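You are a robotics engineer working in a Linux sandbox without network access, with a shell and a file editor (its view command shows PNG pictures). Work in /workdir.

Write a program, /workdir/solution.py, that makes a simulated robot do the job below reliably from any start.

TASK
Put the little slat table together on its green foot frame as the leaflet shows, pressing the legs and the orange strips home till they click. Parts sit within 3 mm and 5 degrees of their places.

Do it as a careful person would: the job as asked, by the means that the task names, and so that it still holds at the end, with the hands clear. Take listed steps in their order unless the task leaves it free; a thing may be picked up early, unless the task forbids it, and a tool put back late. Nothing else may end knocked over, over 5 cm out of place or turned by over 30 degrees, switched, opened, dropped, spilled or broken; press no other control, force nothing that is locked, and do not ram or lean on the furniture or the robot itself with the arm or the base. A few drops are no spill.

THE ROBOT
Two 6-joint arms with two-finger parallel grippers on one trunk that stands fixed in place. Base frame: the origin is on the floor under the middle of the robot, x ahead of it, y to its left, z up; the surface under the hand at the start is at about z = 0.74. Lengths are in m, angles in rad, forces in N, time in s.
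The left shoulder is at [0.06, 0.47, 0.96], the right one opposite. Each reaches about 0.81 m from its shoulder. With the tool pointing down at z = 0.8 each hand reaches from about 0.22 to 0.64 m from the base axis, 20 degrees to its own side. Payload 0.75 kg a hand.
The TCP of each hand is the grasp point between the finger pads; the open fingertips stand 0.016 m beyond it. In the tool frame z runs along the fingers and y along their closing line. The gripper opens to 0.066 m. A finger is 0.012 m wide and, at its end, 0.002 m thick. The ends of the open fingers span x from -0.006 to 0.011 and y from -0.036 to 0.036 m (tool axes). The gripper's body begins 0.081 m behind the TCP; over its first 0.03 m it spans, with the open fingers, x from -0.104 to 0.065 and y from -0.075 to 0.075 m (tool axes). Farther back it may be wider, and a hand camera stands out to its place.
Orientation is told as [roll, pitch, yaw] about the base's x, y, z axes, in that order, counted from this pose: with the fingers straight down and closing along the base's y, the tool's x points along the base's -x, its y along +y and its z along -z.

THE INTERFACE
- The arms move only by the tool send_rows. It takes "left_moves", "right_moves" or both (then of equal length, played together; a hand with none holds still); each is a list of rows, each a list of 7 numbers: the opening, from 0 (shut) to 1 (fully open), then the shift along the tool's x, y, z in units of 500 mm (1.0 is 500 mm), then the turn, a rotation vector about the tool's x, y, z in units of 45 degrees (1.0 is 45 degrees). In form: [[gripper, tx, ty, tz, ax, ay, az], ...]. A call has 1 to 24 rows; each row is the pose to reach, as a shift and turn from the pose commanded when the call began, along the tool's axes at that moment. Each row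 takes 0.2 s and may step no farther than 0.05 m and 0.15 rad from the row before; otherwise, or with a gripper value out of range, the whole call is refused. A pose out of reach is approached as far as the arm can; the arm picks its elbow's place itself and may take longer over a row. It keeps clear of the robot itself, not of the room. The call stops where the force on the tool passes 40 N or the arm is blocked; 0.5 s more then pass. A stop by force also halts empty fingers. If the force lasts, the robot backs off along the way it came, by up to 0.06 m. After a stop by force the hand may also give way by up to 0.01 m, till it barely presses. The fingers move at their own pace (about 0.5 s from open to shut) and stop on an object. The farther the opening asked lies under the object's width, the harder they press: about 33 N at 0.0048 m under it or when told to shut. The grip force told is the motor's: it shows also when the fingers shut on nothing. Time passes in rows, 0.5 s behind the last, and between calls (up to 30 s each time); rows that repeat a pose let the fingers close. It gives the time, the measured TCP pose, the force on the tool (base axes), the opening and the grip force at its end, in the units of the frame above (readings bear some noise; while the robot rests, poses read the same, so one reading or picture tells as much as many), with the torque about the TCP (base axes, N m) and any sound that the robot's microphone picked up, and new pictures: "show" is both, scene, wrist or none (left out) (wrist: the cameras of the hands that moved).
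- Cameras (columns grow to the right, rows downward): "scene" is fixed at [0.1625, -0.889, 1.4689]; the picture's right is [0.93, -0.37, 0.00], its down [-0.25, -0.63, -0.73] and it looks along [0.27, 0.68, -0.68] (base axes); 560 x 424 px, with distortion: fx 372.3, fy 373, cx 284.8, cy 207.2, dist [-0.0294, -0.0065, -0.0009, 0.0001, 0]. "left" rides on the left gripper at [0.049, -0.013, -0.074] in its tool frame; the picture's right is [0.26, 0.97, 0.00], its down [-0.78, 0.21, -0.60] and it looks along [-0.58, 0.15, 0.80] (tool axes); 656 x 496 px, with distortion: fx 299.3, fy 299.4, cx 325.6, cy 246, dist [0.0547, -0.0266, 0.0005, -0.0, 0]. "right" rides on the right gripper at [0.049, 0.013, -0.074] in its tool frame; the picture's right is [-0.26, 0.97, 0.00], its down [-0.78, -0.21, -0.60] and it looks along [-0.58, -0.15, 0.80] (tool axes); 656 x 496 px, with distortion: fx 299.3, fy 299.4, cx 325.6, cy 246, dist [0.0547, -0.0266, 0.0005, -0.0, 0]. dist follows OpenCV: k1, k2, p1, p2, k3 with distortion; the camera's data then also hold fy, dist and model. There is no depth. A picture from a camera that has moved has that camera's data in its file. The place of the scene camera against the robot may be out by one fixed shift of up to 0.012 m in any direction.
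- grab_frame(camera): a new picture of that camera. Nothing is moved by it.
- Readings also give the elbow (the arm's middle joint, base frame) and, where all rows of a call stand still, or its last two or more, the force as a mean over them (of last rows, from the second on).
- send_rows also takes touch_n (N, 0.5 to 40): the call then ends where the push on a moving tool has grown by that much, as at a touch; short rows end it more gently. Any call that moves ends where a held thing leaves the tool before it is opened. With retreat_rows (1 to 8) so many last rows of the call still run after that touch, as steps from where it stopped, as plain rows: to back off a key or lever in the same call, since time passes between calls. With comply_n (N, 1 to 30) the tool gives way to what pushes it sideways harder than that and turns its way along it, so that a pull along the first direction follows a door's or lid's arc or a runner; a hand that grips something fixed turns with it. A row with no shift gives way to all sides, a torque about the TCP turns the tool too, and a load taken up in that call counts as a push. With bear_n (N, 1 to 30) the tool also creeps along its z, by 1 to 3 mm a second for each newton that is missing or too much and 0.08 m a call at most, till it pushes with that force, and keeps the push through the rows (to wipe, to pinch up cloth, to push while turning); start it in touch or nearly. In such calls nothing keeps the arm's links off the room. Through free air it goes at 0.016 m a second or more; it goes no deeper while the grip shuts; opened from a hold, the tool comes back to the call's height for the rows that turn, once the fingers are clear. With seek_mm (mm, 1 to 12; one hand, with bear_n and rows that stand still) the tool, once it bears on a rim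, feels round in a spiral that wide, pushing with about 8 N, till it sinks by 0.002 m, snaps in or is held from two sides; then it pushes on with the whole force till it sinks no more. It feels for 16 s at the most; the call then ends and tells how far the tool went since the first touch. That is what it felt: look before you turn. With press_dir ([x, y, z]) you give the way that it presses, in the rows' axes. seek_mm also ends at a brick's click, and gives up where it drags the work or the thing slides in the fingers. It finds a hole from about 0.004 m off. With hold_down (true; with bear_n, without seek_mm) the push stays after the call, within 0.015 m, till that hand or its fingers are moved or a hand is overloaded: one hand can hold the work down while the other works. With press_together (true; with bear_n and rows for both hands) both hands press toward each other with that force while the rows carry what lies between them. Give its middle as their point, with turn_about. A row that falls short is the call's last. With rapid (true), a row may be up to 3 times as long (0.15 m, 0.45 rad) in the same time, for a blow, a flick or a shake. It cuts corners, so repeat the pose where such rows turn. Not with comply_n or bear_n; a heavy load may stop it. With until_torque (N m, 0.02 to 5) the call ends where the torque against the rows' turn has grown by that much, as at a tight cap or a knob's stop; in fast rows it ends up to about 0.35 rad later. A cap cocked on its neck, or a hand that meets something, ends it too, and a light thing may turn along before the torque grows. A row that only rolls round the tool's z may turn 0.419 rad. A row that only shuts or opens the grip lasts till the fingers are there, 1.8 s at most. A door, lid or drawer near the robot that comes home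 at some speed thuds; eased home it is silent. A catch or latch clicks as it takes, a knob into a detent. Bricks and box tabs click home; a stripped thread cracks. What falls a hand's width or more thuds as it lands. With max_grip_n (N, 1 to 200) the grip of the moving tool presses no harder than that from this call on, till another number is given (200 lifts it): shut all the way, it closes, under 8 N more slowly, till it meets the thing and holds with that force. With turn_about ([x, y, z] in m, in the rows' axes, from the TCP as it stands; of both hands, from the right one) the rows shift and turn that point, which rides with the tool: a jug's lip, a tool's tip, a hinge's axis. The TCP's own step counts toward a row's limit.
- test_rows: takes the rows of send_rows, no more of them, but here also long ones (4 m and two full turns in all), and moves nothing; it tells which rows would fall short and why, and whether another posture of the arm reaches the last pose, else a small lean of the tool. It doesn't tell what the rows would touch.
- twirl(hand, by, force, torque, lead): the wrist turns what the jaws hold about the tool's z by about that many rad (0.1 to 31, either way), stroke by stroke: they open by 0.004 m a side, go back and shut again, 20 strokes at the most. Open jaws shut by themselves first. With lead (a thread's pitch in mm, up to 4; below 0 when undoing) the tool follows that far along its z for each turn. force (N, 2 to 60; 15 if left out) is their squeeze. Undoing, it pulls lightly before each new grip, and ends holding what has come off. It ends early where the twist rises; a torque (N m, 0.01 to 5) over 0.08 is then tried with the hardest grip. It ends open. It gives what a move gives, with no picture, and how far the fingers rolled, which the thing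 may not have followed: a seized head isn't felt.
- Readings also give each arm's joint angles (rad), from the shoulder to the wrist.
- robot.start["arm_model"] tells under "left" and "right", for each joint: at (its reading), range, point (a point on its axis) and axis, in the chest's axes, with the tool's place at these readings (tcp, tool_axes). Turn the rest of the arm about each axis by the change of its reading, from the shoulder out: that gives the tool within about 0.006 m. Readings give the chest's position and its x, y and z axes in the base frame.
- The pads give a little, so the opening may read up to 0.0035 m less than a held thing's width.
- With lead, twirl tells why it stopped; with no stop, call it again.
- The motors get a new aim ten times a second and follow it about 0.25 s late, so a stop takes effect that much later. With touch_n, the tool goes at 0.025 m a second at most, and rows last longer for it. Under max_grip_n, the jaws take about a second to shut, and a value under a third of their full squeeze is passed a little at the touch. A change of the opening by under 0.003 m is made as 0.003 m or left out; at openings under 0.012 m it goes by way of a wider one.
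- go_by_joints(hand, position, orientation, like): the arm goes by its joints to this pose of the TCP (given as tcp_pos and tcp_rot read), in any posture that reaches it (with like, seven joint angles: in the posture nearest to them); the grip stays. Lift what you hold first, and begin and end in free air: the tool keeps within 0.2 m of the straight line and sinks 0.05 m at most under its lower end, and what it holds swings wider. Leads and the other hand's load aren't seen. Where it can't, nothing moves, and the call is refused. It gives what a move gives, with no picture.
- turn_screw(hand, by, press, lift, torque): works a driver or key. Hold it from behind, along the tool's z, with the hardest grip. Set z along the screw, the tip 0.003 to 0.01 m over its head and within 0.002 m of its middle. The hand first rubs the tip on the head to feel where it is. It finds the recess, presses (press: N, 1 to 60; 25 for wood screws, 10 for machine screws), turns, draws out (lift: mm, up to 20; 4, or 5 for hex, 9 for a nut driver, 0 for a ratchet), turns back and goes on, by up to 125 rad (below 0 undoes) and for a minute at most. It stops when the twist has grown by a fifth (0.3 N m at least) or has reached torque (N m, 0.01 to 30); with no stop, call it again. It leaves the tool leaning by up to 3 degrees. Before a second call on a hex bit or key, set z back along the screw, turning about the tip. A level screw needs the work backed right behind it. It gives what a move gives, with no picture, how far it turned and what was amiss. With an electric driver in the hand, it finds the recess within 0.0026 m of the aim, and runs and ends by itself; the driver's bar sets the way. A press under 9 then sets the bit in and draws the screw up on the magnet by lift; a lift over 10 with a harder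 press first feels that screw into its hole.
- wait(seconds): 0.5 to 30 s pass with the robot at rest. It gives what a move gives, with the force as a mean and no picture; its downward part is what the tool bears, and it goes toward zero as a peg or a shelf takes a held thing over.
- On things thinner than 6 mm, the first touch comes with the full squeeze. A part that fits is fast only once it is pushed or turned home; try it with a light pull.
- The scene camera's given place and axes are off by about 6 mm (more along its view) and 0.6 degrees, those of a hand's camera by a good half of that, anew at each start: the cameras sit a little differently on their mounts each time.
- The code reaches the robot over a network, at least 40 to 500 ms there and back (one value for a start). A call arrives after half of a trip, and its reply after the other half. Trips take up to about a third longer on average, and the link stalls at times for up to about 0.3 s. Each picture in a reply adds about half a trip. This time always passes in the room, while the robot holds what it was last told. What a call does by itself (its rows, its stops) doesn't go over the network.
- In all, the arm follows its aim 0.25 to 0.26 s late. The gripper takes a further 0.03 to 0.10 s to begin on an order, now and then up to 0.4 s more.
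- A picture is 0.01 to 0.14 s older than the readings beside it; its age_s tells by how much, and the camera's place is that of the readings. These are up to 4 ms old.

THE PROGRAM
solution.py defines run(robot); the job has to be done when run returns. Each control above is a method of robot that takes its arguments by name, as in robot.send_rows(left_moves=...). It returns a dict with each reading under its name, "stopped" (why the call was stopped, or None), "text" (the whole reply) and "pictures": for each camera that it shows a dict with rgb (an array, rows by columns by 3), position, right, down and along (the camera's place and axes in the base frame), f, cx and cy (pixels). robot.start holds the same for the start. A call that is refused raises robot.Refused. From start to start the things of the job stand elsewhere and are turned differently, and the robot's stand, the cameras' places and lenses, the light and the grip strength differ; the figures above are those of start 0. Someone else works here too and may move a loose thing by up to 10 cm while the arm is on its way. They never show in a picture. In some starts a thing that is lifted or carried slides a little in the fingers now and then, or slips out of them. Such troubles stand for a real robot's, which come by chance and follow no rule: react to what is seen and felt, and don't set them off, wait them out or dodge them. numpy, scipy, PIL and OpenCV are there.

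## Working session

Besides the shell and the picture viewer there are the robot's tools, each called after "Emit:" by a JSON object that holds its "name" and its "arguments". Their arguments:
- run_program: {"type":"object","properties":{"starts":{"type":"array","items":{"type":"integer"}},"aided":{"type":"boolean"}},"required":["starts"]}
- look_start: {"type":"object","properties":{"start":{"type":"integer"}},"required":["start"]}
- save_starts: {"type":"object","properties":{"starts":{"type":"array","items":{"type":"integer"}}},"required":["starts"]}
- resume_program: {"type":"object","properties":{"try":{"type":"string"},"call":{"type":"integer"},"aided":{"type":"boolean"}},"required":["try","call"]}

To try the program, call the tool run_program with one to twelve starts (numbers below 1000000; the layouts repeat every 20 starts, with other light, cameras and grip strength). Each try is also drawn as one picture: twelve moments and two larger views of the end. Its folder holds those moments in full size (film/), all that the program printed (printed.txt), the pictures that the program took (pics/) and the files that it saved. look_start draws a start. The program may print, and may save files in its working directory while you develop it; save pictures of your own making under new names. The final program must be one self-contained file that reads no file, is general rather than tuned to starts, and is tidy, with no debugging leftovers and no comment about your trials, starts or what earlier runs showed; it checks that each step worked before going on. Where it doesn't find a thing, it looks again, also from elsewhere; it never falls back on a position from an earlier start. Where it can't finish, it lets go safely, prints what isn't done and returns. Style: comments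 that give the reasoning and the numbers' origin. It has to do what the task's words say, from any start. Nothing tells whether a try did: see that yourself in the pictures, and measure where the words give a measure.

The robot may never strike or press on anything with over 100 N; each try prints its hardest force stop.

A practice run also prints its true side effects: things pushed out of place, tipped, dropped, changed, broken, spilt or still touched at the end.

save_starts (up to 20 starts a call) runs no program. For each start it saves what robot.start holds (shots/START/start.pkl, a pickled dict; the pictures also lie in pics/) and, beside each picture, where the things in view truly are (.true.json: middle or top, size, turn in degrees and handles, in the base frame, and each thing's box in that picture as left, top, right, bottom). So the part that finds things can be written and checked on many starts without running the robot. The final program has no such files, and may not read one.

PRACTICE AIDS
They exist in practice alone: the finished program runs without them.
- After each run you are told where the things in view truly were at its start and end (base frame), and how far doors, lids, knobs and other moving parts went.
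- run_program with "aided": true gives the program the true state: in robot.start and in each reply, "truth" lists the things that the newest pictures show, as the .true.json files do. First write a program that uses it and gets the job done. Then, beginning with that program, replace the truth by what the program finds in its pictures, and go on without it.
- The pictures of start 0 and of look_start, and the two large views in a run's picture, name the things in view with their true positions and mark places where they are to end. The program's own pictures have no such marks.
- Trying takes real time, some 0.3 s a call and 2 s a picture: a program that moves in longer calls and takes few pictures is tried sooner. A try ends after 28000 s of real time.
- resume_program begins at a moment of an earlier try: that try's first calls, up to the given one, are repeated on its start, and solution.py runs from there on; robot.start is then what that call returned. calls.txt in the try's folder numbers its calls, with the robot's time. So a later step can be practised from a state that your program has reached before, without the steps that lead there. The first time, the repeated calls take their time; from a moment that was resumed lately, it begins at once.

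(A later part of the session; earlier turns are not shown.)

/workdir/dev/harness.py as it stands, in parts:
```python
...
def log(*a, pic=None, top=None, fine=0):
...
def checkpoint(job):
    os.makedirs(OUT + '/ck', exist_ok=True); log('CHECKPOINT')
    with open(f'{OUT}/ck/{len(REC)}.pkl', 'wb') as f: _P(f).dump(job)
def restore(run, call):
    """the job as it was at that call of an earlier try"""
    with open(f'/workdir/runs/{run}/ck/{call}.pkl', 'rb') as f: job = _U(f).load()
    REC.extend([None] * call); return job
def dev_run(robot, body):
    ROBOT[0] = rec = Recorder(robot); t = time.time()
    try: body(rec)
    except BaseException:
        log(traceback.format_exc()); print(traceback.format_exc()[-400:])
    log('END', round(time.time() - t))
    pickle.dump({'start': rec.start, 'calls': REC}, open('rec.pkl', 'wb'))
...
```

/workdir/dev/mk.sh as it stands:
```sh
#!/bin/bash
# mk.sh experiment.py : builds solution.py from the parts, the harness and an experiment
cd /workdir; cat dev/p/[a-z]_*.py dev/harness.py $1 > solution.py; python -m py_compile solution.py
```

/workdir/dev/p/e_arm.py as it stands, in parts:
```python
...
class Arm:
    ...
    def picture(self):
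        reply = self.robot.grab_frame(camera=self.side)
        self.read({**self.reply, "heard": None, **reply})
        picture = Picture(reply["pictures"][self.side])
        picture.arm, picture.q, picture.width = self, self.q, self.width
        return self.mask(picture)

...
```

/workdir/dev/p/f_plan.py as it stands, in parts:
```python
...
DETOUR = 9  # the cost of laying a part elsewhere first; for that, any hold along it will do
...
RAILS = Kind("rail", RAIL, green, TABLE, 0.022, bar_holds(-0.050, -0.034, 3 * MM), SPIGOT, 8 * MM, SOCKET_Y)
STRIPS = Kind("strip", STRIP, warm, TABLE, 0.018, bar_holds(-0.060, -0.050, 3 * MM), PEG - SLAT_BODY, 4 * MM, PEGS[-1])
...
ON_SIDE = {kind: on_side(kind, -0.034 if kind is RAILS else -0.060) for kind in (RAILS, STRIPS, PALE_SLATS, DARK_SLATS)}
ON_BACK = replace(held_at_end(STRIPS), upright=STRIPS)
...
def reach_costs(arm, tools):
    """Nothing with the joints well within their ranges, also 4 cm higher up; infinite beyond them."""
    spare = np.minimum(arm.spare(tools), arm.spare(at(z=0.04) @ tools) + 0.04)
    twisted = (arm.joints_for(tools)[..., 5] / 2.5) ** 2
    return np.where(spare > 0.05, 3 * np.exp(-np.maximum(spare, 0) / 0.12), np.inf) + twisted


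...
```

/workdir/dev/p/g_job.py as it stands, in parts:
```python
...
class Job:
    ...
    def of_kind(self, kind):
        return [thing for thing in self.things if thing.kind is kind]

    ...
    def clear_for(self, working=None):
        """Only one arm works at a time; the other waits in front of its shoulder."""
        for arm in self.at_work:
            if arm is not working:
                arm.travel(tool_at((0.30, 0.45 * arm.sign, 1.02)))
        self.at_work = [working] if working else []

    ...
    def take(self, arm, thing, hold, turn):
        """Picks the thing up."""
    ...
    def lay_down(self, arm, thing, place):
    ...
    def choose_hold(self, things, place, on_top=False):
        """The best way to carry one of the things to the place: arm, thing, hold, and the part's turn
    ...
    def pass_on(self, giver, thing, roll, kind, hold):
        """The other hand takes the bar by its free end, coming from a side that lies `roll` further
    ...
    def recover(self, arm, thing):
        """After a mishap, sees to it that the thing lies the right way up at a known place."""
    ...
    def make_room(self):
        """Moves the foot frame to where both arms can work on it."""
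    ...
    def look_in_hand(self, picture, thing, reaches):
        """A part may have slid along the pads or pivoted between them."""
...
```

```bash
cd /workdir && cat dev/xc.py; echo ------; cat dev/xb.py; echo -----; cat dev/harness.py; echo ----; cat dev/xa.py; head -120 runs/026_start412/log.txt | cut -c1-200
```

```text
def body(robot):
    job=restore('024_start412',323);REC.extend([None]*35);job.site=job.frame.place
    for arm in job.arms: arm.robot=robot
    arm=job.left;arm.read(robot.start);arm.aim,arm.aim_known=forward(arm.shoulder,arm.q),False
    th=min(job.of_kind(PALE_SLATS),key=lambda t:np.linalg.norm(t.place[:2,3]-[.383,.324]))
    job.recover(arm,th)
    job.build();job.clear_for()
def run(robot): dev_run(robot, body)
------
def body(robot):
    job=restore('020_start315',53)
    for arm in job.arms: arm.robot=robot
    for leg in job.of_kind(LEGS)[:3]:
        arm,thing,hold,turn,tt=job.choose_hold([leg],job.frame.place@STEPS[0][1][0])
        job.take(arm,thing,hold,turn);arm.travel(at(-0.05,0.05,0.1)@arm.tool(),thing.held)
        job.recover(arm,thing)
    job.build();job.clear_for()
def run(robot): dev_run(robot, body)
-----
# ---- development harness (not part of the final program)
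import pickle, os, time, traceback
np.set_printoptions(precision=3, formatter={'float': lambda v: '%.1f' % v}, suppress=True, linewidth=200)
REC = []; NPIC = [0]; OUT = globals().get('OUT', '.'); QUIET = [False]
def _overlay(pic, fits, sc=1.5):
    im = cv2.resize(np.clip(pic.rgb[:, :, ::-1], 0, 255).astype(np.uint8), None, fx=sc, fy=sc, interpolation=cv2.INTER_CUBIC)
    cv2.drawContours(im, cv2.findContours(cv2.resize(pic.covered, None, fx=sc, fy=sc, interpolation=cv2.INTER_NEAREST), cv2.RETR_LIST, cv2.CHAIN_APPROX_NONE)[0], -1, (255, 200, 0), 1)
    for f in fits:
        if f is None or len(f.points) == 0: continue
        for u, ok in zip(pic.project(carry(f.pose, f.points)), f.found):
            cv2.circle(im, tuple(np.round(((u + .5) * sc - .5) * 8).astype(int)), 9, (255, 0, 255) if ok else (0, 255, 255), -1, cv2.LINE_AA, 3)
    return im
def log(*a, pic=None, top=None, fine=0):
    if fine == 2:
        with open(OUT + '/drive.pkl', 'ab') as f: pickle.dump(a, f)
        return
    tag = ''
    if pic is not None or top is not None:
        NPIC[0] += 1; tag = f'[{NPIC[0]:03d}]'; os.makedirs(OUT + '/dbg', exist_ok=True)
        im = _overlay(pic[0], pic[1:]) if pic is not None else cv2.resize(np.clip(top.rgb[::-1, ::-1, ::-1], 0, 255).astype(np.uint8), None, fx=2, fy=2)
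        cv2.imwrite(f'{OUT}/dbg/{NPIC[0]:03d}.jpg', im)
        if pic is not None:
            P = pic[0]
            with open(f'{OUT}/dbg/{NPIC[0]:03d}.pkl', 'wb') as f: pickle.dump(dict(what=a[:2], call=max(i for i, r in enumerate(REC) if r and r[0] == 'grab_frame'), covered=np.packbits(P.covered), camera=P.arm.camera(P), eye=P.arm.eye, width=P.width, poses=[x.pose for x in pic[1:]], args=[_plain(getattr(x, 'args', None)) for x in pic[1:]]), f)
    with open(OUT + '/log.txt', 'a') as f: print(f'#{len(REC)}', *a, tag, file=f)
class Recorder:
    """Records all replies; the first ones may come from an earlier record."""
    def __init__(self, robot, earlier=None, upto=0):
        self.robot, self.earlier, self.upto = robot, earlier, upto
        self.start = earlier['start'] if earlier else robot.start
        self.Refused = getattr(robot, 'Refused', Exception)
    def __getattr__(self, name):
        def call(**kw):
            if self.earlier and len(REC) < self.upto:
                n, k, r = self.earlier['calls'][len(REC)]
                assert n == name, (len(REC), n, name)
            else:
                r = getattr(self.robot, name)(**kw)
            REC.append((name, kw, r))
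            if r.get('stopped'): log('STOPPED', r['stopped'][:200])
            snd = [l for l in r['text'].split('\n') if 'sound' in l.lower() or 'heard' in l.lower()]
            if snd: log('SOUND', snd)
            return r
        return call
class _P(pickle.Pickler):
    def persistent_id(self, o):
        if isinstance(o, Recorder) or o is ROBOT[0]: return '@robot'
        for i, (_, seats) in enumerate(STEPS):
            for j, seat in enumerate(seats):
                if o is seat: return f'@seat {i} {j}'
        if isinstance(o, (type, Kind)) or callable(o):
            for k, v in globals().items():
                if v is o and k not in ('np', 'cv2'): return k
class _U(pickle.Unpickler):
    def persistent_load(self, k): return ROBOT[0] if k == '@robot' else STEPS[int(k.split()[1])][1][int(k.split()[2])] if k.startswith('@seat') else globals()[k]
ROBOT = [0]
def checkpoint(job):
    os.makedirs(OUT + '/ck', exist_ok=True); log('CHECKPOINT')
    with open(f'{OUT}/ck/{len(REC)}.pkl', 'wb') as f: _P(f).dump(job)
def restore(run, call):
    """the job as it was at that call of an earlier try"""
    with open(f'/workdir/runs/{run}/ck/{call}.pkl', 'rb') as f: job = _U(f).load()
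    REC.extend([None] * call); return job
def dev_run(robot, body):
    ROBOT[0] = rec = Recorder(robot); t = time.time()
    try: body(rec)
    except BaseException:
        log(traceback.format_exc()); print(traceback.format_exc()[-400:])
    log('END', round(time.time() - t))
    pickle.dump({'start': rec.start, 'calls': REC}, open('rec.pkl', 'wb'))
_fit_model = fit_model
def fit_model(picture, model, guess, sigma, reach, screens=()):
    fit = _fit_model(picture, model, guess, sigma, reach, screens); fit.args = (model, guess, sigma, reach, screens); return fit
def tr(arm, names, above=0.0):
    T = arm.reply.get('truth') or []
    for x in (T if isinstance(T, list) else T.get('things', [])):
        if any(n in x['name'] for n in names) and x['centre'][2] > above: log('   truth', x['name'], np.array(x['centre']) * 1000, x.get('yaw'))
def _plain(a):
    if a is None: return None
    f = lambda m: [(type(s).__name__, s.__dict__) for s in m]
    return (f(a[0]), a[1], a[2], a[3], f(a[4]))
----
_run = run
def run(robot): dev_run(robot, _run)
#364 top [001]
#364 top [002]
#364 search pale slat 0.76 [379.0 333.0] 4 1 
#364 kinds [(True, 119, np.float64(0.79))] 
#364 again pale slat (side) [365.4 333.9 754.1 -8.5 -10.0 -3090.4] [003]
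#364 HOLD pale slat 0.3 left [-53.8 174.5] 
#364 spot 92 0.6 [530.0 215.0] 
#366 look pale slat 200 [90.2 89.6 90.9 0.0] [1.9 -2.0 -0.4 -6.8 2.6 -5.8] [004]
#368 look pale slat 189 [90.9 97.2 83.3 0.0] [0.4 -0.1 0.3 -2.2 -0.1 0.2] [005]
#370 look pale slat 169 [96.5 96.5 0.0 0.0] [0.0 -0.1 -0.6 -0.7 -0.1 0.6] [006]
#371   nudge [0 1 0] step [0.0 6.0 0.0 4.4 0.3 -3.8] err [-0.5 5.3 1.1 -1.7 1.7 -0.8] miss [-0.9 -0.2 -1.9 5.7 -8.6 2.2] 
#372   nudge [0 1 0] step [0.0 -6.0 0.0 1.8 -2.5 0.3] err [0.2 -1.0 -1.5 3.1 2.8 -9.4] miss [0.6 -0.0 0.7 5.0 0.1 7.1] 
#373 gripped 6.9 [2.2 0.9 2.1 0.0 10.6 5.4] 
#375 in hand pale slat 58 [93.3 93.3 0.0 0.0] [0.0 0.2 0.4 -4.9 3.6 -3.2] [007]
#379 look pale slat 180 [70.2 59.3 83.3 0.0] [-2.0 -0.1 -1.4 3.0 -9.0 4.3] [008]
#381 look pale slat 185 [69.3 57.6 83.3 0.0] [-0.7 0.5 -0.6 -1.0 0.3 1.8] [009]
#381 face -8.026981 0.0 
#382   nudge [1 1 0] step [-7.3 8.6 0.0 7.9 6.7 2.9] err [3.7 -6.0 0.6 -7.2 -6.3 2.1] miss [-0.6 -0.6 -1.9 -9.8 -0.2 1.7] 
#384 look pale slat 182 [69.9 58.6 83.3 0.0] [-1.0 0.3 -0.6 0.7 1.4 -1.4] [010]
#385   nudge [1 0 0] step [10.9 0.0 0.0 6.6 -1.9 4.1] err [0.6 -1.2 3.7 -2.1 -1.6 3.1] miss [0.1 0.5 -0.3 -6.8 -0.9 -5.9] 
#386 gripped 6.9 [0.6 0.3 -0.4 -7.4 0.6 -6.3] 
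#394 look pale slat 232 [93.3 91.9 94.7 0.0] [-1.7 0.5 2.1 -1.7 -6.2 -3.6] [011]
#396 look pale slat 172 [91.0 89.9 92.1 0.0] [0.5 -0.1 0.1 0.0 -0.9 -0.0] [012]
#396 face 2.800703 0.0 
#398 look pale slat 172 [85.0 88.4 81.6 0.0] [0.0 0.0 -0.4 -0.2 -0.7 0.4] [013]
#399   nudge [1 0 0] step [-4.2 0.0 0.0 4.5 -11.8 -2.9] err [-1.5 -1.6 2.5 7.3 1.7 3.3] miss [-2.2 -0.0 -0.0 12.9 -3.2 -3.8] 
#400   nudge [0 0 0] step [0.0 0.0 0.0 -4.9 -4.1 -3.9] err [-0.6 0.0 4.8 3.4 -4.5 -0.4] miss [-1.4 -0.5 -1.4 12.3 1.3 2.6] 
#401   nudge [1 0 0] step [5.6 0.0 0.0 -13.0 4.5 7.0] err [3.7 -0.6 4.3 5.4 0.4 1.0] miss [-2.8 -2.8 -0.1 5.4 -0.1 4.2] 
#402   nudge [0 0 0] step [0.0 0.0 0.0 -12.3 -0.6 3.8] err [-0.2 0.2 0.4 -0.1 4.5 1.4] miss [-3.0 -0.3 -0.3 -7.7 -1.2 -1.3] 
#403   nudge [0 0 0] step [0.0 0.0 0.0 -0.2 -5.0 -1.3] err [-0.1 -0.2 0.3 4.7 0.0 -0.2] miss [-2.3 -1.4 -0.3 -2.2 2.3 0.3] 
#404   nudge [0 0 0] step [0.0 0.0 0.0 -4.5 -0.3 0.2] err [-0.3 0.5 -0.2 1.6 -2.5 -0.8] miss [-1.6 -0.9 -0.5 -4.4 5.3 0.8] 
#405 gripped 29.0 [-2.7 -1.0 -1.4 -6.9 0.6 2.8] 
#410 in hand pale slat 157 [94.0 95.9 92.1 0.0] [0.4 -0.0 -0.3 0.8 -2.0 -12.0] [014]
#412   nudge [0 1 0] step [0.0 8.2 0.0 2.1 -8.8 -0.7] err [-2.0 0.8 0.1 1.3 -4.4 -4.5] miss [-1.0 -0.2 0.3 -4.2 1.9 -1.9] 
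#413 laid [0.3 1.5 1.7 5.4 -5.2 -2.2] 
#415 HOLD pale slat 0.3 left [-64.6 0.0] 
#417 look pale slat 165 [96.1 98.5 93.8 0.0] [0.2 -0.3 0.4 -0.2 -2.1 6.8] [015]
#419 look pale slat 167 [94.5 97.8 91.2 0.0] [-0.0 -0.1 -0.7 -0.8 -2.5 0.7] [016]
#421 look pale slat 170 [96.5 98.6 94.4 0.0] [-0.0 -0.1 -0.5 -0.8 -1.1 -1.0] [017]
#422   nudge [0 1 0] step [0.0 9.8 0.0 -0.1 -17.5 5.2] err [0.0 -2.3 1.0 0.7 -3.3 -3.5] miss [0.6 -0.6 0.9 5.3 1.8 3.1] 
#423   nudge [0 0 0] step [0.0 0.0 0.0 -0.5 4.1 3.4] err [0.0 0.9 -0.6 -0.2 2.6 -1.2] miss [-0.1 0.5 0.6 -0.6 -2.0 1.3] 
#424 gripped 29.0 [-0.2 1.0 0.6 -2.8 -2.5 -4.3] 
#427 in hand pale slat 160 [95.5 96.0 95.0 0.0] [-0.0 -0.0 -0.1 -0.1 75.8 1.5] [018]
#427 table 518 [72.9 68.2 61.1 89.5] [0.1 0.7 2.3 0.7 4.3 3.4] [019]
#429   nudge [0 0 0] step [0.0 0.0 0.0 6.3 2.7 -5.8] err [-0.0 -0.2 0.3 -1.0 2.5 2.2] miss [0.8 0.0 -0.9 -1.9 -3.0 1.8] 
#430 in hand pale slat 160 [90.9 94.4 87.5 0.0] [0.0 0.0 -0.1 -0.1 -0.0 -0.1] [020]
#430 table 507 [73.7 66.7 67.8 86.8] [0.0 -0.4 -0.1 -0.3 -1.5 -2.1] [021]
#431   nudge [0 1 0] step [0.0 3.9 0.0 0.1 -4.7 -0.1] err [0.3 3.3 -0.4 -0.4 -1.1 -0.1] miss [-0.2 -0.0 1.6 -2.1 -5.5 -0.6] 
#432   nudge [0 1 0] step [0.0 -3.1 0.0 -0.2 1.5 0.6] err [-0.0 3.1 0.0 -0.7 -0.0 -1.5] miss [0.2 -0.1 1.7 -2.0 -7.2 -1.8] 
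#433   nudge [0 1 0] step [0.0 -3.1 0.0 0.8 0.0 1.5] err [0.0 -0.9 -0.6 -1.6 -0.6 4.7] miss [-0.3 0.8 -0.8 0.8 -3.0 4.2] 
#434   nudge [0 0 0] step [0.0 0.0 0.0 1.4 2.1 -4.6] err [0.0 -0.6 0.4 -1.0 1.7 3.4] miss [0.5 0.2 -0.7 -1.2 -5.9 3.0] 
#434 hover [0.5 0.2 -3.7 -1.2 -5.9 3.0] 
#435   nudge [0 1 0] step [0.0 7.1 0.0 1.2 -5.4 -3.7] err [0.1 -1.7 0.5 -1.1 -1.1 1.8] miss [-0.3 0.4 -1.0 -0.8 -5.4 1.3] 
#436   nudge [0 1 0] step [0.0 5.7 0.0 1.1 -1.5 -1.9] err [0.0 -4.7 1.0 -1.0 -5.6 2.1] miss [-1.3 1.0 -2.9 1.5 -0.9 1.8] 
#437   nudge [0 1 0] step [0.0 8.5 0.0 1.0 2.5 -2.3] err [1.7 -1.5 1.8 -3.1 -0.2 1.7] miss [-0.0 -0.4 -0.3 -1.9 -11.7 -1.1] 
#438   nudge [0 1 0] step [0.0 4.7 0.0 -0.7 -4.0 1.1] err [0.2 0.5 -0.4 -0.1 4.3 -1.0] miss [0.4 -0.6 0.2 -3.7 -16.6 -1.4] 
#438 engaged [0.4 -0.6 7.2 -3.7 -16.6 -1.4] [-3.3 5.7 -0.5] 
#439 in hand pale slat 160 [89.7 94.4 85.0 0.0] [-0.0 -0.0 -0.0 -0.2 0.5 0.2] [022]
#439 table 505 [73.1 65.5 65.0 88.7] [-0.2 0.1 -0.1 1.0 -0.3 0.1] [023]
#439 holes [-0.2 0.4 -5.5 -0.2 0.7 -8.8] 
#443 table 836 [78.0 74.8 69.3 90.0] [-0.1 -0.3 0.4 -4.8 1.2 0.2] [024]
#443 sits pale slat 163 [88.2 96.4 80.0 0.0] [-0.0 0.2 -1.3 -0.0 0.5 -0.3] [025]
#443 CHECKPOINT 
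#443 HOLD pale slat 0.3 left [-61.8 174.5] 
#445 look pale slat 172 [95.9 97.1 94.7 0.0] [0.3 -0.5 -0.4 0.1 6.1 0.1] [026]
#447 look pale slat 172 [95.3 98.6 92.1 0.0] [0.6 -0.2 0.1 -0.5 -2.2 1.2] [027]
#449 look pale slat 158 [87.7 98.5 76.9 0.0] [-0.6 0.1 -0.5 -0.5 -1.1 -0.6] [028]
#450   nudge [0 1 0] step [0.0 13.0 0.0 3.5 -9.9 -2.0] err [0.3 -1.1 0.1 -3.4 2.7 1.6] miss [0.6 0.4 0.3 -0.9 -4.0 1.2] 
#451 gripped 29.0 [1.2 0.1 0.4 1.4 -0.7 3.6] 
#454 in hand pale slat 139 [89.6 96.7 82.6 0.0] [0.2 0.1 -0.4 -1.1 -6.5 -0.6] [029]
#454 table 449 [75.9 66.2 73.6 87.8] [0.8 0.2 2.9 -2.5 3.0 -0.1] [030]
#456   nudge [0 0 0] step [0.0 0.0 0.0 -9.0 -2.4 8.1] err [-0.2 0.2 -0.1 1.2 2.2 -1.2] miss [0.2 -0.5 1.0 7.2 -7.0 -0.4] 
#457 in hand pale slat 139 [88.4 94.2 82.6 0.0] [0.1 -0.1 0.3 -0.2 2.1 0.6] [031]
#457 table 516 [73.0 68.5 60.5 90.0] [-0.1 0.3 -0.9 -0.4 -0.2 -0.3] [032]
#458   nudge [0 0 0] step [0.0 0.0 0.0 0.9 -0.7 1.3] err [-0.0 -0.2 -0.1 -2.2 -0.9 0.7] miss [-0.2 0.5 -1.2 9.1 -7.9 0.4] 
#458 hover [-0.2 0.5 -4.2 9.1 -7.9 0.4] 
#459   nudge [0 1 0] step [0.0 7.3 0.0 2.3 -2.4 -0.5] err [0.2 -2.1 0.1 -0.8 -1.0 -0.0] miss [-0.6 0.1 -1.3 6.9 -9.2 -0.3] 
#460   nudge [0 1 0] step [0.0 6.2 0.0 0.5 -1.1 0.4] err [0.2 -2.0 0.2 -0.7 -3.1 -0.9] miss [-1.1 0.2 -1.3 6.9 -9.5 -1.4] 
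#461   nudge [0 1 0] step [0.0 6.1 0.0 0.2 0.9 1.5] err [-0.3 -4.6 -0.1 0.2 -0.3 -1.6] miss [-0.9 0.2 -2.9 5.8 -11.1 -1.1] 
#462   nudge [0 0 1] step [0.0 0.0 18.4 0.3 -20.4 2.8] err [-0.0 0.3 -4.4 0.4 3.0 -2.6] miss [-0.8 -0.1 -1.1 6.2 -7.8 -2.0] 
#462 engaged [-0.8 -0.1 5.9 6.2 -7.8 -2.0] [1.9 -3.3 0.8] 
#463 in hand pale slat 134 [84.3 94.8 73.9 0.0] [-0.0 -0.0 -0.0 -0.1 -26.8 -1.6] [033]
#463 table 486 [72.9 71.3 60.9 86.5] [-0.1 -0.3 0.1 0.9 1.4 0.7] [034]
#463 holes [0.8 0.4 -6.3 0.8 0.4 -2.4] 
#464   nudge [0 1 0] step [0.0 5.1 0.0 -3.5 2.2 0.6] err [0.1 -2.2 8.9 -0.7 -5.8 -0.3] miss [1.4 -0.5 1.7 7.8 11.1 -0.9] 
#465   nudge [0 1 1] step [0.0 15.1 -34.5 0.9 32.1 -1.8] err [0.2 2.4 2.9 0.6 1.3 1.5] miss [1.2 -0.7 2.3 -0.1 -6.5 1.5] 
#465 engaged [1.2 -0.7 9.3 -0.1 -6.5 1.5] [-6.2 8.3 -0.9] 
#466 in hand pale slat 133 [79.1 97.4 60.9 0.0] [-0.0 0.0 -0.1 0.0 -0.1 0.2] [035]
#466 table 486 [71.1 65.5 59.6 88.2] [-1.7 -0.1 -0.8 -2.6 -0.1 -2.3] [036]
#466 holes [0.5 0.4 -7.9 0.5 0.6 -9.1] 
#470 table 763 [69.2 62.9 62.1 82.5] [0.5 -0.5 0.4 2.9 -2.1 6.2] [037]
#470 sits pale slat 169 [89.3 95.7 82.9 0.0] [0.7 1.0 -0.5 0.7 1.2 -0.3] [038]
#470 CHECKPOINT 
#470 HOLD pale slat 1.6 left [-67.5 -174.5] 
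#472 look pale slat 160 [95.0 97.1 92.9 0.0] [0.0 -1.0 1.0 0.3 2.6 -0.6] [039]
#474 look pale slat 165 [96.1 98.5 93.8 0.0] [-0.2 -0.0 -0.2 -0.2 2.5 0.9] [040]
#476 look pale slat 174 [90.9 94.2 87.5 0.0] [-0.2 -0.3 -0.5 -0.1 -2.3 -1.8] [041]
#477   nudge [1 1 0] step [-4.0 12.2 0.0 18.9 -9.6 -18.5] err [4.0 0.4 0.3 -14.0 -4.4 11.8] miss [0.4 0.2 -0.3 -5.5 -3.2 4.7] 
#478 gripped 29.0 [-0.3 0.0 -0.2 1.6 -1.1 4.8] 
#481 in hand pale slat 162 [85.3 91.9 78.6 0.0] [-0.6 0.0 -0.1 0.4 -0.1 -4.7] [042]
#481 table 410 [49.7 62.5 53.3 33.3] [0.9 -0.4 3.7 -9.8 -1.2 2.9] [043]
#483   nudge [0 0 0] step [0.0 0.0 0.0 -3.6 -15.8 12.7] err [0.3 0.0 2.9 0.5 -3.4 -1.5] miss [0.2 -0.4 1.9 3.0 8.5 -1.1] 
#484 in hand pale slat 162 [85.3 94.4 76.2 0.0] [0.0 -0.0 -0.0 0.3 0.1 0.3] [044]
#484 table 342 [51.0 58.7 43.2 0.0] [-0.1 -0.3 -1.0 -3.8 2.0 -0.6] [045]
#485   nudge [0 0 0] step [0.0 0.0 0.0 -0.3 -0.5 2.1] err [-0.2 0.2 1.0 0.4 -2.7 -1.6] miss [0.1 0.1 -0.2 -0.4 12.4 -1.1] 
#486   nudge [0 0 0] step [0.0 0.0 0.0 0.1 1.1 1.1] err [-0.1 -0.5 1.3 -0.5 -1.5 3.0] miss [0.4 0.3 0.0 -0.9 12.0 2.8] 
#487   nudge [0 0 0] step [0.0 0.0 0.0 0.8 -0.2 -3.3] err [-0.2 0.2 0.1 2.7 0.4 -2.8] miss [0.3 -0.5 0.0 -2.9 12.6 -1.5] 
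#488   nudge [0 0 0] step [0.0 0.0 0.0 -2.0 -0.7 2.3] err [0.1 0.1 0.2 -0.1 -4.1 -2.4] miss [-0.4 0.2 -0.2 0.7 16.1 -2.3] 
#489   nudge [0 0 0] step [0.0 0.0 0.0 -0.2 3.7 2.7] err [-0.1 0.1 0.1 0.2 -3.7 -2.7] miss [-0.3 0.2 -0.1 0.7 15.9 -2.3] 
#490   nudge [0 0 0] step [0.0 0.0 0.0 0.1 3.5 2.4] err [-0.0 -0.6 1.2 -0.1 -4.0 -2.5] miss [-0.1 0.1 -0.1 0.7 15.8 -2.3] 
#491   nudge [0 0 0] step [0.0 0.0 0.0 0.2 2.5 2.3] err [-0.2 0.0 0.6 4.0 2.9 -0.4] miss [0.9 -0.8 0.5 -5.6 11.7 1.3] 
#492   nudge [0 0 0] step [0.0 0.0 0.0 -3.3 -3.8 -0.3] err [-0.6 0.1 -0.6 4.0 0.7 -4.5] miss [0.1 -0.5 0.0 -3.8 15.3 -2.3] 
#492 hover [0.1 -0.5 -3.0 -3.8 15.3 -2.3] 
#493   nudge [0 1 0] step [0.0 6.2 0.0 -2.6 -2.5 3.1] err [-0.1 1.2 0.2 -6.8 -1.5 1.4] miss [0.7 1.2 1.0 2.1 8.8 -1.7] 
#494   nudge [0 1 0] step [0.0 3.4 0.0 7.1 -1.1 -1.7] err [0.1 0.1 0.1 -0.0 -5.4 2.0] miss [-0.8 0.6 -0.3 -2.6 13.8 1.9] 
#495   nudge [0 1 0] step [0.0 4.5 0.0 -0.2 3.0 -2.0] err [-0.9 6.0 0.3 2.8 3.3 -3.9] miss [1.4 -0.7 3.7 -10.3 -1.1 -2.4] 
#496   nudge [0 0 0] step [0.0 0.0 0.0 -0.3 -7.1 1.4] err [-0.3 -0.2 -0.4 2.9 -1.3 -0.9] miss [-0.5 -0.0 0.2 -8.9 8.0 0.2] 
#496 engaged [-0.5 -0.0 7.2 -8.9 8.0 0.2] [0.5 -1.1 -0.2] 
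#497 in hand pale slat 162 [86.5 96.8 76.2 0.0] [-0.0 -0.0 0.1 0.3 -0.5 0.7] [046]
#497 table 403 [53.1 70.9 35.2 0.0] [0.3 -0.1 0.2 -3.2 -1.7 -0.2] [047]
```

```bash
cd /workdir && cat dev/p/b_shapes.py dev/p/f_plan.py
```

```text
# ---------------------------------------------------------------- shapes
# A model is a list of shapes. A shape tells the edges it shows to an eye, where a sight line runs
# through it, and how far points lie from it, all in its own frame. An edge is (points, direction
# along it, direction out of the shape, cue, size); the cue names what tells inside from outside.

def circle(angles):
    out = np.c_[np.cos(angles), np.sin(angles), np.zeros(len(angles))]
    return out, np.c_[-out[:, 1], out[:, 0], out[:, 2]]


@dataclass(frozen=True)
class Box:
    """Stands on its pose, centred in x and y."""
    place: np.ndarray
    size: tuple
    cue: str = ""
    rounding: float = 0.0

    def corners(self):
        x, y, z = self.size
        return np.array([[-x / 2, -y / 2, 0], [x / 2, y / 2, z]])

    def edges(self, eye):
        ends = self.corners()
        faces = (eye < ends[0], eye > ends[1])
        for along, i, j in ((0, 1, 2), (1, 0, 2)):
            count = max(10, int(self.size[along] / (4 * MM)))
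            for side, top in itertools.product((0, 1), (0, 1)):
                if not (faces[side][i] or faces[top][j]):
                    continue
                points = np.empty((count, 3))
                points[:, along] = np.linspace(ends[0, along] + 3 * MM, ends[1, along] - 3 * MM, count)
                points[:, i], points[:, j] = ends[side, i], ends[top, j]
                out = AXES[i] * (2 * side - 1) + AXES[j] * (2 * top - 1)
                if faces[side][i] and faces[top][j]:
                    # The crease between the lit top and a side: a rounded one shows at its middle.
                    yield points - 0.3 * self.rounding * out, AXES[along], out * [1, 1, -1], "crease", 3 * MM
                else:
                    graze = np.cross(AXES[along], points[0] - eye)
                    graze *= np.sign(graze @ out) / np.linalg.norm(graze)
                    # A lower edge lies in the thing's own shadow: it is trusted only when it is
                    # seen so steeply that the side above it shrinks to a line.
                    cue = self.cue if top or abs(graze[2]) < 0.12 else "under " + self.cue
                    yield points + self.rounding * (graze - out), AXES[along], out, cue, 1.0

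    def crossing(self, eye, rays):
        inset = 0.3 * MM + self.rounding / 2
        low, high = self.corners()
        a, b = (low + inset - eye) / rays, (high - inset - eye) / rays
        return np.minimum(a, b).max(1), np.maximum(a, b).min(1)

    def distance(self, points):
        low, high = self.corners()
        over = np.maximum(low - points, points - high)
        return np.linalg.norm(np.maximum(over, 0), axis=-1) + np.minimum(over.max(-1), 0)


@dataclass(frozen=True)
class Post:
    """An upright cylinder that stands on its pose. Its top may be chamfered."""
    place: np.ndarray
    radius: float
    height: float
    cue: str = ""
    chamfer: tuple = (0.0, 0.0)  # radius lost, height lost

    def edges(self, eye):
        away = np.hypot(eye[0], eye[1])
        front, half = np.arctan2(eye[1], eye[0]), np.arccos(min(1, self.radius / away))
        shaft = self.height - self.chamfer[1]
        if away > 2 * self.radius:
            heights = np.linspace(0, shaft, 2 + max(4, int(shaft / (3 * MM))))[1:-1, None] * AXES[2]
            for out in circle(front + np.array([-half, half]))[0]:
                yield self.radius * out + heights, AXES[2], out, self.cue, self.radius / 2
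        if self.cue != "metal":
            # Of a chamfered top, the rim that reaches farther from the eye makes the outline.
            steep = self.chamfer[0] * eye[2] > self.chamfer[1] * away
            radius, z = (self.radius, shaft) if steep else (self.radius - self.chamfer[0], self.height)
            out, along = circle(front + np.pi + np.linspace(-1, 1, 9))
            yield radius * out + z * AXES[2], along, out, self.cue, self.radius / 4

    def crossing(self, eye, rays):
        inset = 0.3 * MM + self.chamfer[0] / 2
        a, b = (rays[:, :2] ** 2).sum(1), rays[:, :2] @ eye[:2]
        root = np.sqrt(np.maximum(b * b - a * (eye[:2] @ eye[:2] - (self.radius - inset) ** 2), 0))
        low, high = (0.3 * MM - eye[2]) / rays[:, 2], (self.height - inset - eye[2]) / rays[:, 2]
        return (np.maximum((-b - root) / a, np.minimum(low, high)),
                np.minimum((-b + root) / a, np.maximum(low, high)))

    def distance(self, points):
        radial = np.hypot(points[..., 0], points[..., 1]) - self.radius
        upright = np.maximum(-points[..., 2], points[..., 2] - self.height)
        return np.hypot(np.maximum(radial, 0), np.maximum(upright, 0)) + np.minimum(np.maximum(radial, upright), 0)


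@dataclass(frozen=True)
class Ring:
    """A level circle: the rim of a hole, or the bright top of a peg or of a leg's shoulder."""
    place: np.ndarray
    radius: float
    cue: str

    def edges(self, eye):
        if eye[2] > 0.25 * np.linalg.norm(eye):
            out, along = circle(np.linspace(0, 2 * np.pi, 16, endpoint=False))
            yield self.radius * out, along, out, self.cue, min(self.radius, 4 * MM)


def moved(model, by):
    return [replace(shape, place=by @ shape.place) for shape in model]


def solids(model):
    return [shape for shape in model if not isinstance(shape, Ring)]


def unseen(model, eye, points):
    """Which points the model hides from the eye."""
    hidden = np.zeros(len(points), bool)
    for shape in solids(model):
        into = inverse(shape.place)
        origin = carry(into, eye)
        enter, leave = shape.crossing(origin, carry(into, points) - origin + 1e-9)
        hidden |= (enter < leave) & (enter < 1) & (leave > 0)
    return hidden


def outline(model, eye):
    """All edge samples that face the eye, as arrays in the model's frame."""
    columns = [[], [], [], [], []]
    for shape in model:
        if shape.cue:
            turn = shape.place[:3, :3].T
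            for points, along, out, cue, size in shape.edges(carry(inverse(shape.place), eye)):
                spread = np.zeros_like(points)
                items = (carry(shape.place, points), (along + spread) @ turn, (out + spread) @ turn,
                         [cue] * len(points), [size] * len(points))
                for column, item in zip(columns, items):
                    column.append(item)
    return [np.concatenate(column) for column in columns]


def clearance(points, model):
    """Least distance between the points (last but one axis) and the model."""
    return np.min([shape.distance(carry(inverse(shape.place), points)).min(-1) for shape in solids(model)], axis=0)


# ---------------------------------------------------------------- holds and places

def lattice(*ranges):
    return np.array(list(itertools.product(*(np.linspace(a, b, 2 + int((b - a) / 20)) for a, b in ranges)))) * MM


# The hand behind its fingers, in the tool frame (mm): slider, the housing opposite the camera, camera, wrist.
HAND_POINTS = np.vstack([lattice((-25, 25), (-75, 75), (-100, -81)), lattice((-104, -20), (-30, 30), (-113, -95)),
                         lattice((25, 70), (-30, 30), (-98, -60)), lattice((-35, 35), (-35, 35), (-240, -130))[::2]])
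FINGER_POINTS = np.vstack([np.linspace(FINGER_BODIES[0][:4], FINGER_BODIES[0][4:], 9).reshape(-1, 3), FINGER_BODIES[1]])
# The slab that carries the arms overhangs the table's near edge.
PLATFORM_EDGE = 0.175
PLATFORM = [Box(at(PLATFORM_EDGE - 0.2), (0.4, 1.22, 0.84))]
# The room that the finished table takes up.
FINISHED = [Box(at(), (0.240, 0.204, RAIL_SEAT + RAIL_BODY + SLAT_BODY + 0.012))]


def holds(places, tilts, depth):
    """Tool poses in a part's frame, each with a cost. `places` are the fingertips' (x, z, cost); with
    `depth`, z is that of the fingertips' lowest corner. The camera sees best with little tilt."""
    return [(tool_at((x, 0, z + depth * abs(np.sin(tilt * DEG))), 0, tilt * DEG) @ at(*-PAD), cost + (tilt / 30) ** 2)
            for x, z, cost in places for tilt in tilts]


@dataclass(frozen=True, eq=False)
class Kind:
    name: str
    model: list
    cue: object
    level: float   # of its underside, where it is laid out
    width: float   # between the fingers
    holds: list
    entry: float = 0.0  # how far above its seat it can first touch
    depth: float = 0.0  # how much lower it is let go
    span: float = 0.0   # from its middle to its outer holes
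    turns: tuple = (0, np.pi)  # about z, that leave it looking the same
    upright: object = None     # of a part that has rolled over: what it is when it lies right

    @property
    def height(self):
        body = self.model[0]
        return body.size[2] if isinstance(body, Box) else body.height

    @property
    def holes(self):
        return np.array([[-self.span, 0, 0], [self.span, 0, 0]])


# Long parts are held toward the camera's end, so that this end is in the picture (it shows 54 mm
# behind the TCP). The fingertips stay 1.5 to 3 mm above the underside. A leg is held at half height.
TILTS, TIP = range(-10, 36, 5), 4.9 * MM
DETOUR = 9  # the cost of laying a part elsewhere first; for that, any hold along it will do


def bar_holds(best, second, z):
    anywhere = [(x, z, DETOUR + 10 * abs(x)) for x in np.linspace(-0.075, 0.075, 7)]
    return holds([(best, z, 0), (second, z, 0.5)], TILTS, TIP) + holds(anywhere, range(-20, 41, 10), TIP)


SLAT_HOLDS = bar_holds(-0.068, -0.056, 1.5 * MM)
FOOT_HOLDS = holds([(0, 2.5 * MM, 0), (-0.02, 2.5 * MM, 0.7), (-0.04, 2.5 * MM, 2)], TILTS, TIP)
FOOT = Kind("foot frame", FRAME, green, TABLE, 0.022, FOOT_HOLDS)
# A leg's shiny foot is not seen but reckoned from its top, so it is expected to touch 1.5 mm early.
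LEGS = Kind("leg", LEG, None, TABLE + 0.006, 0.016, holds([(0, 0.048, 0), (0, 0.058, 0.4)], range(0, 41, 5), 0),
            SOCKET_TOP - LEG_SEAT + 1.5 * MM, 8 * MM, 0, tuple(np.arange(0, 360, 15) * DEG))
RAILS = Kind("rail", RAIL, green, TABLE, 0.022, bar_holds(-0.050, -0.034, 3 * MM), SPIGOT, 8 * MM, SOCKET_Y)
STRIPS = Kind("strip", STRIP, warm, TABLE, 0.018, bar_holds(-0.060, -0.050, 3 * MM), PEG - SLAT_BODY, 4 * MM, PEGS[-1])
PALE_SLATS = Kind("pale slat", slat("pale"), warm, REST_TOP, 0.030, SLAT_HOLDS, PEG, 7 * MM, BAR_X)
DARK_SLATS = Kind("dark slat", slat("brown"), brown, REST_TOP, 0.030, SLAT_HOLDS, PEG, 7 * MM, BAR_X)
LEG_HOLDER = Kind("leg holder", HOLDER, warm, TABLE, 0.055, [])


def held_at_end(kind):
    """The kind without the holds that are only good for a detour."""
    return replace(kind, holds=[(hold, cost) for hold, cost in kind.holds if cost < DETOUR])


def on_side(kind, x):
    """A bar that has rolled onto its side, to be gripped 14 mm deep at x."""
    length, width, height = kind.model[0].size
    return replace(kind, model=[replace(kind.model[0], size=(length, height, width))], width=height, span=0,
                   holds=holds([(x, width - 0.014, 0)], TILTS, TIP), upright=kind)


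# A rail is gripped between two pegs, which now stand out sideways. A slat is alike on both faces,
# and a rail cannot rest on its pegs, so only a strip can lie on its back.
ON_SIDE = {kind: on_side(kind, -0.034 if kind is RAILS else -0.060) for kind in (RAILS, STRIPS, PALE_SLATS, DARK_SLATS)}
ON_BACK = replace(held_at_end(STRIPS), upright=STRIPS)

# The leaflet's steps in their order: what goes where, in the foot frame's frame.
STEPS = [(LEGS, [at(x, y, LEG_SEAT) for x in (-BAR_X, BAR_X) for y in (-SOCKET_Y, SOCKET_Y)]),
         (RAILS, [at(x, 0, RAIL_SEAT, np.pi / 2) for x in (-BAR_X, BAR_X)]),
         (DARK_SLATS, [at(0, y, RAIL_SEAT + RAIL_BODY) for y in PEGS[[0, -1]]]),
         (PALE_SLATS, [at(0, y, RAIL_SEAT + RAIL_BODY) for y in PEGS[1:-1]]),
         (STRIPS, [at(x, 0, RAIL_SEAT + RAIL_BODY + SLAT_BODY, np.pi / 2) for x in (-BAR_X, BAR_X)])]
MARGIN = 7 * MM  # between an open finger and the part


@dataclass(eq=False)
class Thing:
    kind: Kind
    place: np.ndarray = None  # where it lies, or where it was taken from
    held: np.ndarray = None   # its pose in the tool's frame while it is in a hand

    def shapes(self):
        return moved(self.kind.model, self.place)


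def others(things, but):
    return [shape for thing in things if thing not in but for shape in thing.shapes()]


def tools_for(kind, places):
    """Tool poses that hold the part at the places, by [place, hold, turn]."""
    return (np.reshape(places, (-1, 1, 1, 4, 4)) @ np.array([at(yaw=turn) for turn in kind.turns])
            @ np.array([hold for hold, _ in kind.holds])[:, None])


def reach_costs(arm, tools):
    """Nothing with the joints well within their ranges, also 4 cm higher up; infinite beyond them."""
    spare = np.minimum(arm.spare(tools), arm.spare(at(z=0.04) @ tools) + 0.04)
    twisted = (arm.joints_for(tools)[..., 5] / 2.5) ** 2
    return np.where(spare > 0.05, 3 * np.exp(-np.maximum(spare, 0) / 0.12), np.inf) + twisted


def any_turn(costs):
    return costs.min(-1, keepdims=True)


def with_room(costs, kind, tools, obstacles):
    """Adds nothing where the open hand is well clear of the obstacles, and infinity where it is not clear."""
    costs, possible = costs.copy(), np.isfinite(costs)
    if possible.any():
        finger, tools = FINGER_POINTS + [0, kind.width / 2 + MARGIN, 0], tools[possible]
        for points, least in ((np.vstack([finger, finger * [1, -1, 1]]), 2 * MM), (HAND_POINTS, 10 * MM)):
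            room = clearance(points @ np.swapaxes(tools[:, :3, :3], 1, 2) + tools[:, None, :3, 3], obstacles) - least
            costs[possible] += np.where(room > 0, 2 * np.exp(-np.maximum(room, 0) / least), np.inf)
    return costs


def hold_costs(arm, kind, place, obstacles):
    """The cost of each hold and turn on a part at this place."""
    tools = tools_for(kind, place)[0]
    return with_room(reach_costs(arm, tools), kind, tools, [*PLATFORM, *obstacles])


def carry_costs(kind, pick_costs, place_costs):
    """The cost of each hold, with the part turned the best way at either end."""
    return pick_costs.min(-1) + place_costs.min(-1) + [cost for _, cost in kind.holds]


def rim(model, spacing=0.012):
    """Points round the model's boxes."""
    points = []
    for box in model:
        if isinstance(box, Box):
            corners = np.array([[-1, -1, 0], [1, -1, 0], [1, 1, 0], [-1, 1, 0], [-1, -1, 0]]) * box.size / 2
            for a, b in zip(corners, corners[1:]):
                points.append(carry(box.place, np.linspace(a, b, 2 + int(np.linalg.norm(b - a) / spacing))))
    return np.vstack(points)


def spread_out(points, places):
    return points @ np.swapaxes(places[:, :3, :3], 1, 2) + places[:, None, :3, 3]


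class Ground:
    """The part of the table that is known to be there and free of strange things: what the kit's
    parts enclose as they are laid out, and 15 mm more, but for the rest under the six slats."""

    def __init__(self, things):
        self.sides = ConvexHull(rim(others(things, []))[:, :2]).equations
        self.slots = np.array([thing.place for thing in things if thing.kind.level == REST_TOP])
        along = np.angle(np.sum([np.exp(2j * heading(slot)) for slot in self.slots])) / 2
        self.rest = footprint(moved(SLAT_REST, at(*self.slots[:, :3, 3].mean(0), along)))

    def free(self, model, places):
        """Those of the places at which the model would lie flat on the table."""
        corners = spread_out(rim(model, 1), places)
        places = places[(corners[..., :2] @ self.sides[:, :2].T + self.sides[:, 2] < 15 * MM).all((-1, -2))]
        return places[clearance(spread_out(rim(model), places), self.rest) > 8 * MM]


def choose_site(arms, frame, things, ground):
    """Where to build the table. Both arms must reach every seat, and each part has to be taken from
    beside the growing table. Returns the foot frame's place, and the rails and strips in its way."""
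    right, left = arms
    bars = [thing for thing in things if thing.kind in (RAILS, STRIPS)]
    sites = np.array([at(x, y, TABLE, yaw * DEG) for x in np.arange(0.32, 0.50, 0.012)
                      for y in np.arange(-0.17, 0.09, 0.012) for yaw in range(90, 181, 10)])
    sites = np.concatenate([[frame.place], ground.free(FRAME, sites)])
    edge = spread_out(rim(FINISHED), sites)
    sites = sites[clearance(edge, footprint([*PLATFORM, *others(things, bars)])) > 12 * MM]
    loads = []  # for each rail, slat and strip: the costs of taking it, and by site those of seating it
    for kind, seats in STEPS[1:]:
        arm = right if kind in (RAILS, STRIPS) else left
        direct = held_at_end(kind)
        placing = np.max([any_turn(reach_costs(arm, tools_for(direct, sites @ seat))) for seat in seats], axis=0)
        around = [thing for thing in things if thing.kind is not LEGS]
        loads += [(thing, direct, hold_costs(arm, direct, thing.place, others(around, [thing])), placing)
                  for thing in things if thing.kind is kind]
    legs = [thing.place for thing in things if thing.kind is LEGS]
    from_holder = any_turn(reach_costs(right, tools_for(LEGS, legs))).max(0)
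    best = (np.inf, None, None)
    bounds = sum(placing.min((1, 2)) for *_, placing in loads)
    for k in np.argsort(bounds):
        total, in_way, table = bounds[k], [], moved(FINISHED, sites[k])
        for thing, kind, picking, placing in loads:
            if total >= best[0]:
                break
            costs, room = picking + placing[k], clearance(rim(thing.shapes()), footprint(table))
            if room < 0.12:
                costs = with_room(costs, kind, tools_for(kind, thing.place)[0], table)
            cost = carry_costs(kind, costs, np.zeros(1)).min() - placing[k].min()
            if cost > DETOUR - 1 or room < 8 * MM:
                in_way.append(thing)
                cost = DETOUR if thing in bars else 3 * DETOUR
            total += cost
        if total < best[0]:
            sockets = reach_costs(right, tools_for(LEGS, sites[k] @ np.array(STEPS[0][1])))
            total += carry_costs(LEGS, from_holder, sockets).min(-1).sum()
        if total < best[0] and not np.allclose(sites[k], frame.place):
            around = others(things, in_way)
            ends = [[hold_costs(arm, FOOT, place, around) for place in (frame.place, sites[k])] for arm in arms]
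            total += min(carry_costs(FOOT, *costs).min() for costs in ends)
        best = min(best, (total, sites[k], in_way), key=lambda choice: choice[0])
    if best[1] is not None:
        log("site", len(sites), round(best[0], 1))
        return best[1:]
    raise Trouble("there is no room to build the table")


def choose_spot(arms, kind, picking, seats, now, later, ground):
    """Where to lay a part so that it can be taken from there to the seats. `picking` is what each hold
    costs each arm now; `now` and `later` are what stands about when it is laid down and taken again."""
    spots = np.array([at(x, y, TABLE, yaw * DEG) for x in np.arange(0.2, 0.62, 0.015)
                      for y in np.arange(-0.55, 0.55, 0.015) for yaw in range(0, 180, 15)])
    spots = ground.free(kind.model, spots)
    if kind.level == REST_TOP:
        spots = np.concatenate([spots, ground.slots])
    spots = spots[clearance(spread_out(rim(kind.model), spots), footprint([*PLATFORM, *now, *later])) > 12 * MM]
    if not len(spots):
        raise Trouble(f"there is no room to lay the {kind.name} aside")
    tools = tools_for(kind, spots)
    reaching = [reach_costs(arm, tools) for arm in arms]
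    placing = [any_turn(reach_costs(arm, tools_for(kind, seats))).max(0) for arm in arms]

    def trip(one_end, other_end):
        return np.min([carry_costs(kind, a, b).min(-1) for a, b in zip(one_end, other_end)], axis=0)

    bounds, best = trip(picking, reaching) + trip(reaching, placing), (np.inf, None)
    for k in np.argsort(bounds)[:600]:
        if bounds[k] >= best[0]:
            break
        laying = [with_room(costs[k], kind, tools[k], [*PLATFORM, *now]) for costs in reaching]
        taking = [with_room(costs[k], kind, tools[k], [*PLATFORM, *later]) for costs in reaching]
        best = min(best, (trip(picking, laying) + trip(taking, placing), spots[k]), key=lambda choice: choice[0])
    if best[1] is None:
        raise Trouble(f"the {kind.name} cannot be brought within reach")
    log("spot", len(spots), round(best[0], 1), best[1][:2, 3] * 1000)
    return best[1]


def choose_meeting(arms, grips):
    """How to turn a bar, high up between the shoulders, so that each arm can reach its grip on it."""
    angles = list(itertools.product(range(0, 360, 15), (-15, 0, 15), range(0, 360, 15)))
    places = np.array([pose(turn, (0.32, 0, 1.12)) for turn in Rotation.from_euler("ZYX", angles, True).as_matrix()])
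    # The less the hands point upward, the higher they stay above the table.
    costs = sum(reach_costs(arm, places @ grip) + 2 * np.maximum((places @ grip)[:, 2, 2] + 0.5, 0) ** 2
                for arm, grip in zip(arms, grips))
    return places[costs.argmin()]
```

```bash
cd /workdir && ls runs/022_start307/ck | sort -n | head -5; grep -n "CHECKPOINT\|SITE" runs/022_start307/log.txt | head -4
cat > dev/xd.py <<'EOF'
def roll_over(job, thing, times):
    kind=thing.kind
    way=job.choose_hold([thing],thing.place)
    arm,_,hold,turn,_=way
    best=min([h for h in kind.holds if h[1]<DETOUR],key=lambda h:h[1])
    job.take(arm,thing,hold,turn)
    job.look_in_hand(arm.picture(),thing,(4,12,32))
    home=thing.place
    side=ON_SIDE[kind]
    job.pass_on(arm,thing,np.pi/2,side,min(side.holds,key=lambda h:h[1])[0])
    other=job.other(arm)
    global shows_underside
    keep=shows_underside; shows_underside=lambda *a:False
    if times==2:
        job.pass_on(other,thing,-np.pi/2,ON_BACK,hold)
    else:
        job.pass_on(other,thing,np.pi,side,min(side.holds,key=lambda h:h[1]+ (0 if np.isfinite(reach_costs(arm,(home@h[0])[None])[0]) else 99))[0])
    shows_underside=keep
    job.lay_down(arm,thing,home)
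    thing.kind=kind
    log('=== ROLLED',kind.name,times)
    job.recover(arm,thing)
    log('=== RECOVERED',thing.kind.name,thing.kind.upright)
def body(robot):
    job=restore('022_start307',52);job.site=None
    for arm in job.arms: arm.robot=robot
    job.make_room()
    for th,t in ((job.of_kind(STRIPS)[0],2),(job.of_kind(STRIPS)[1],1),(job.of_kind(RAILS)[0],1)):
        roll_over(job,th,t)
    checkpoint(job)
    job.clear_for()
def run(robot): dev_run(robot, body)
EOF
bash dev/mk.sh dev/xd.py
```

```text
52.pkl
88.pkl
127.pkl
155.pkl
196.pkl
26:#52 CHECKPOINT 
28:#52 SITE [435.7 -74.5] 89.64568926083649 [380.0 -110.0] 119.99999999999999 ['strip'] 
50:#88 CHECKPOINT 
86:#127 CHECKPOINT 
```

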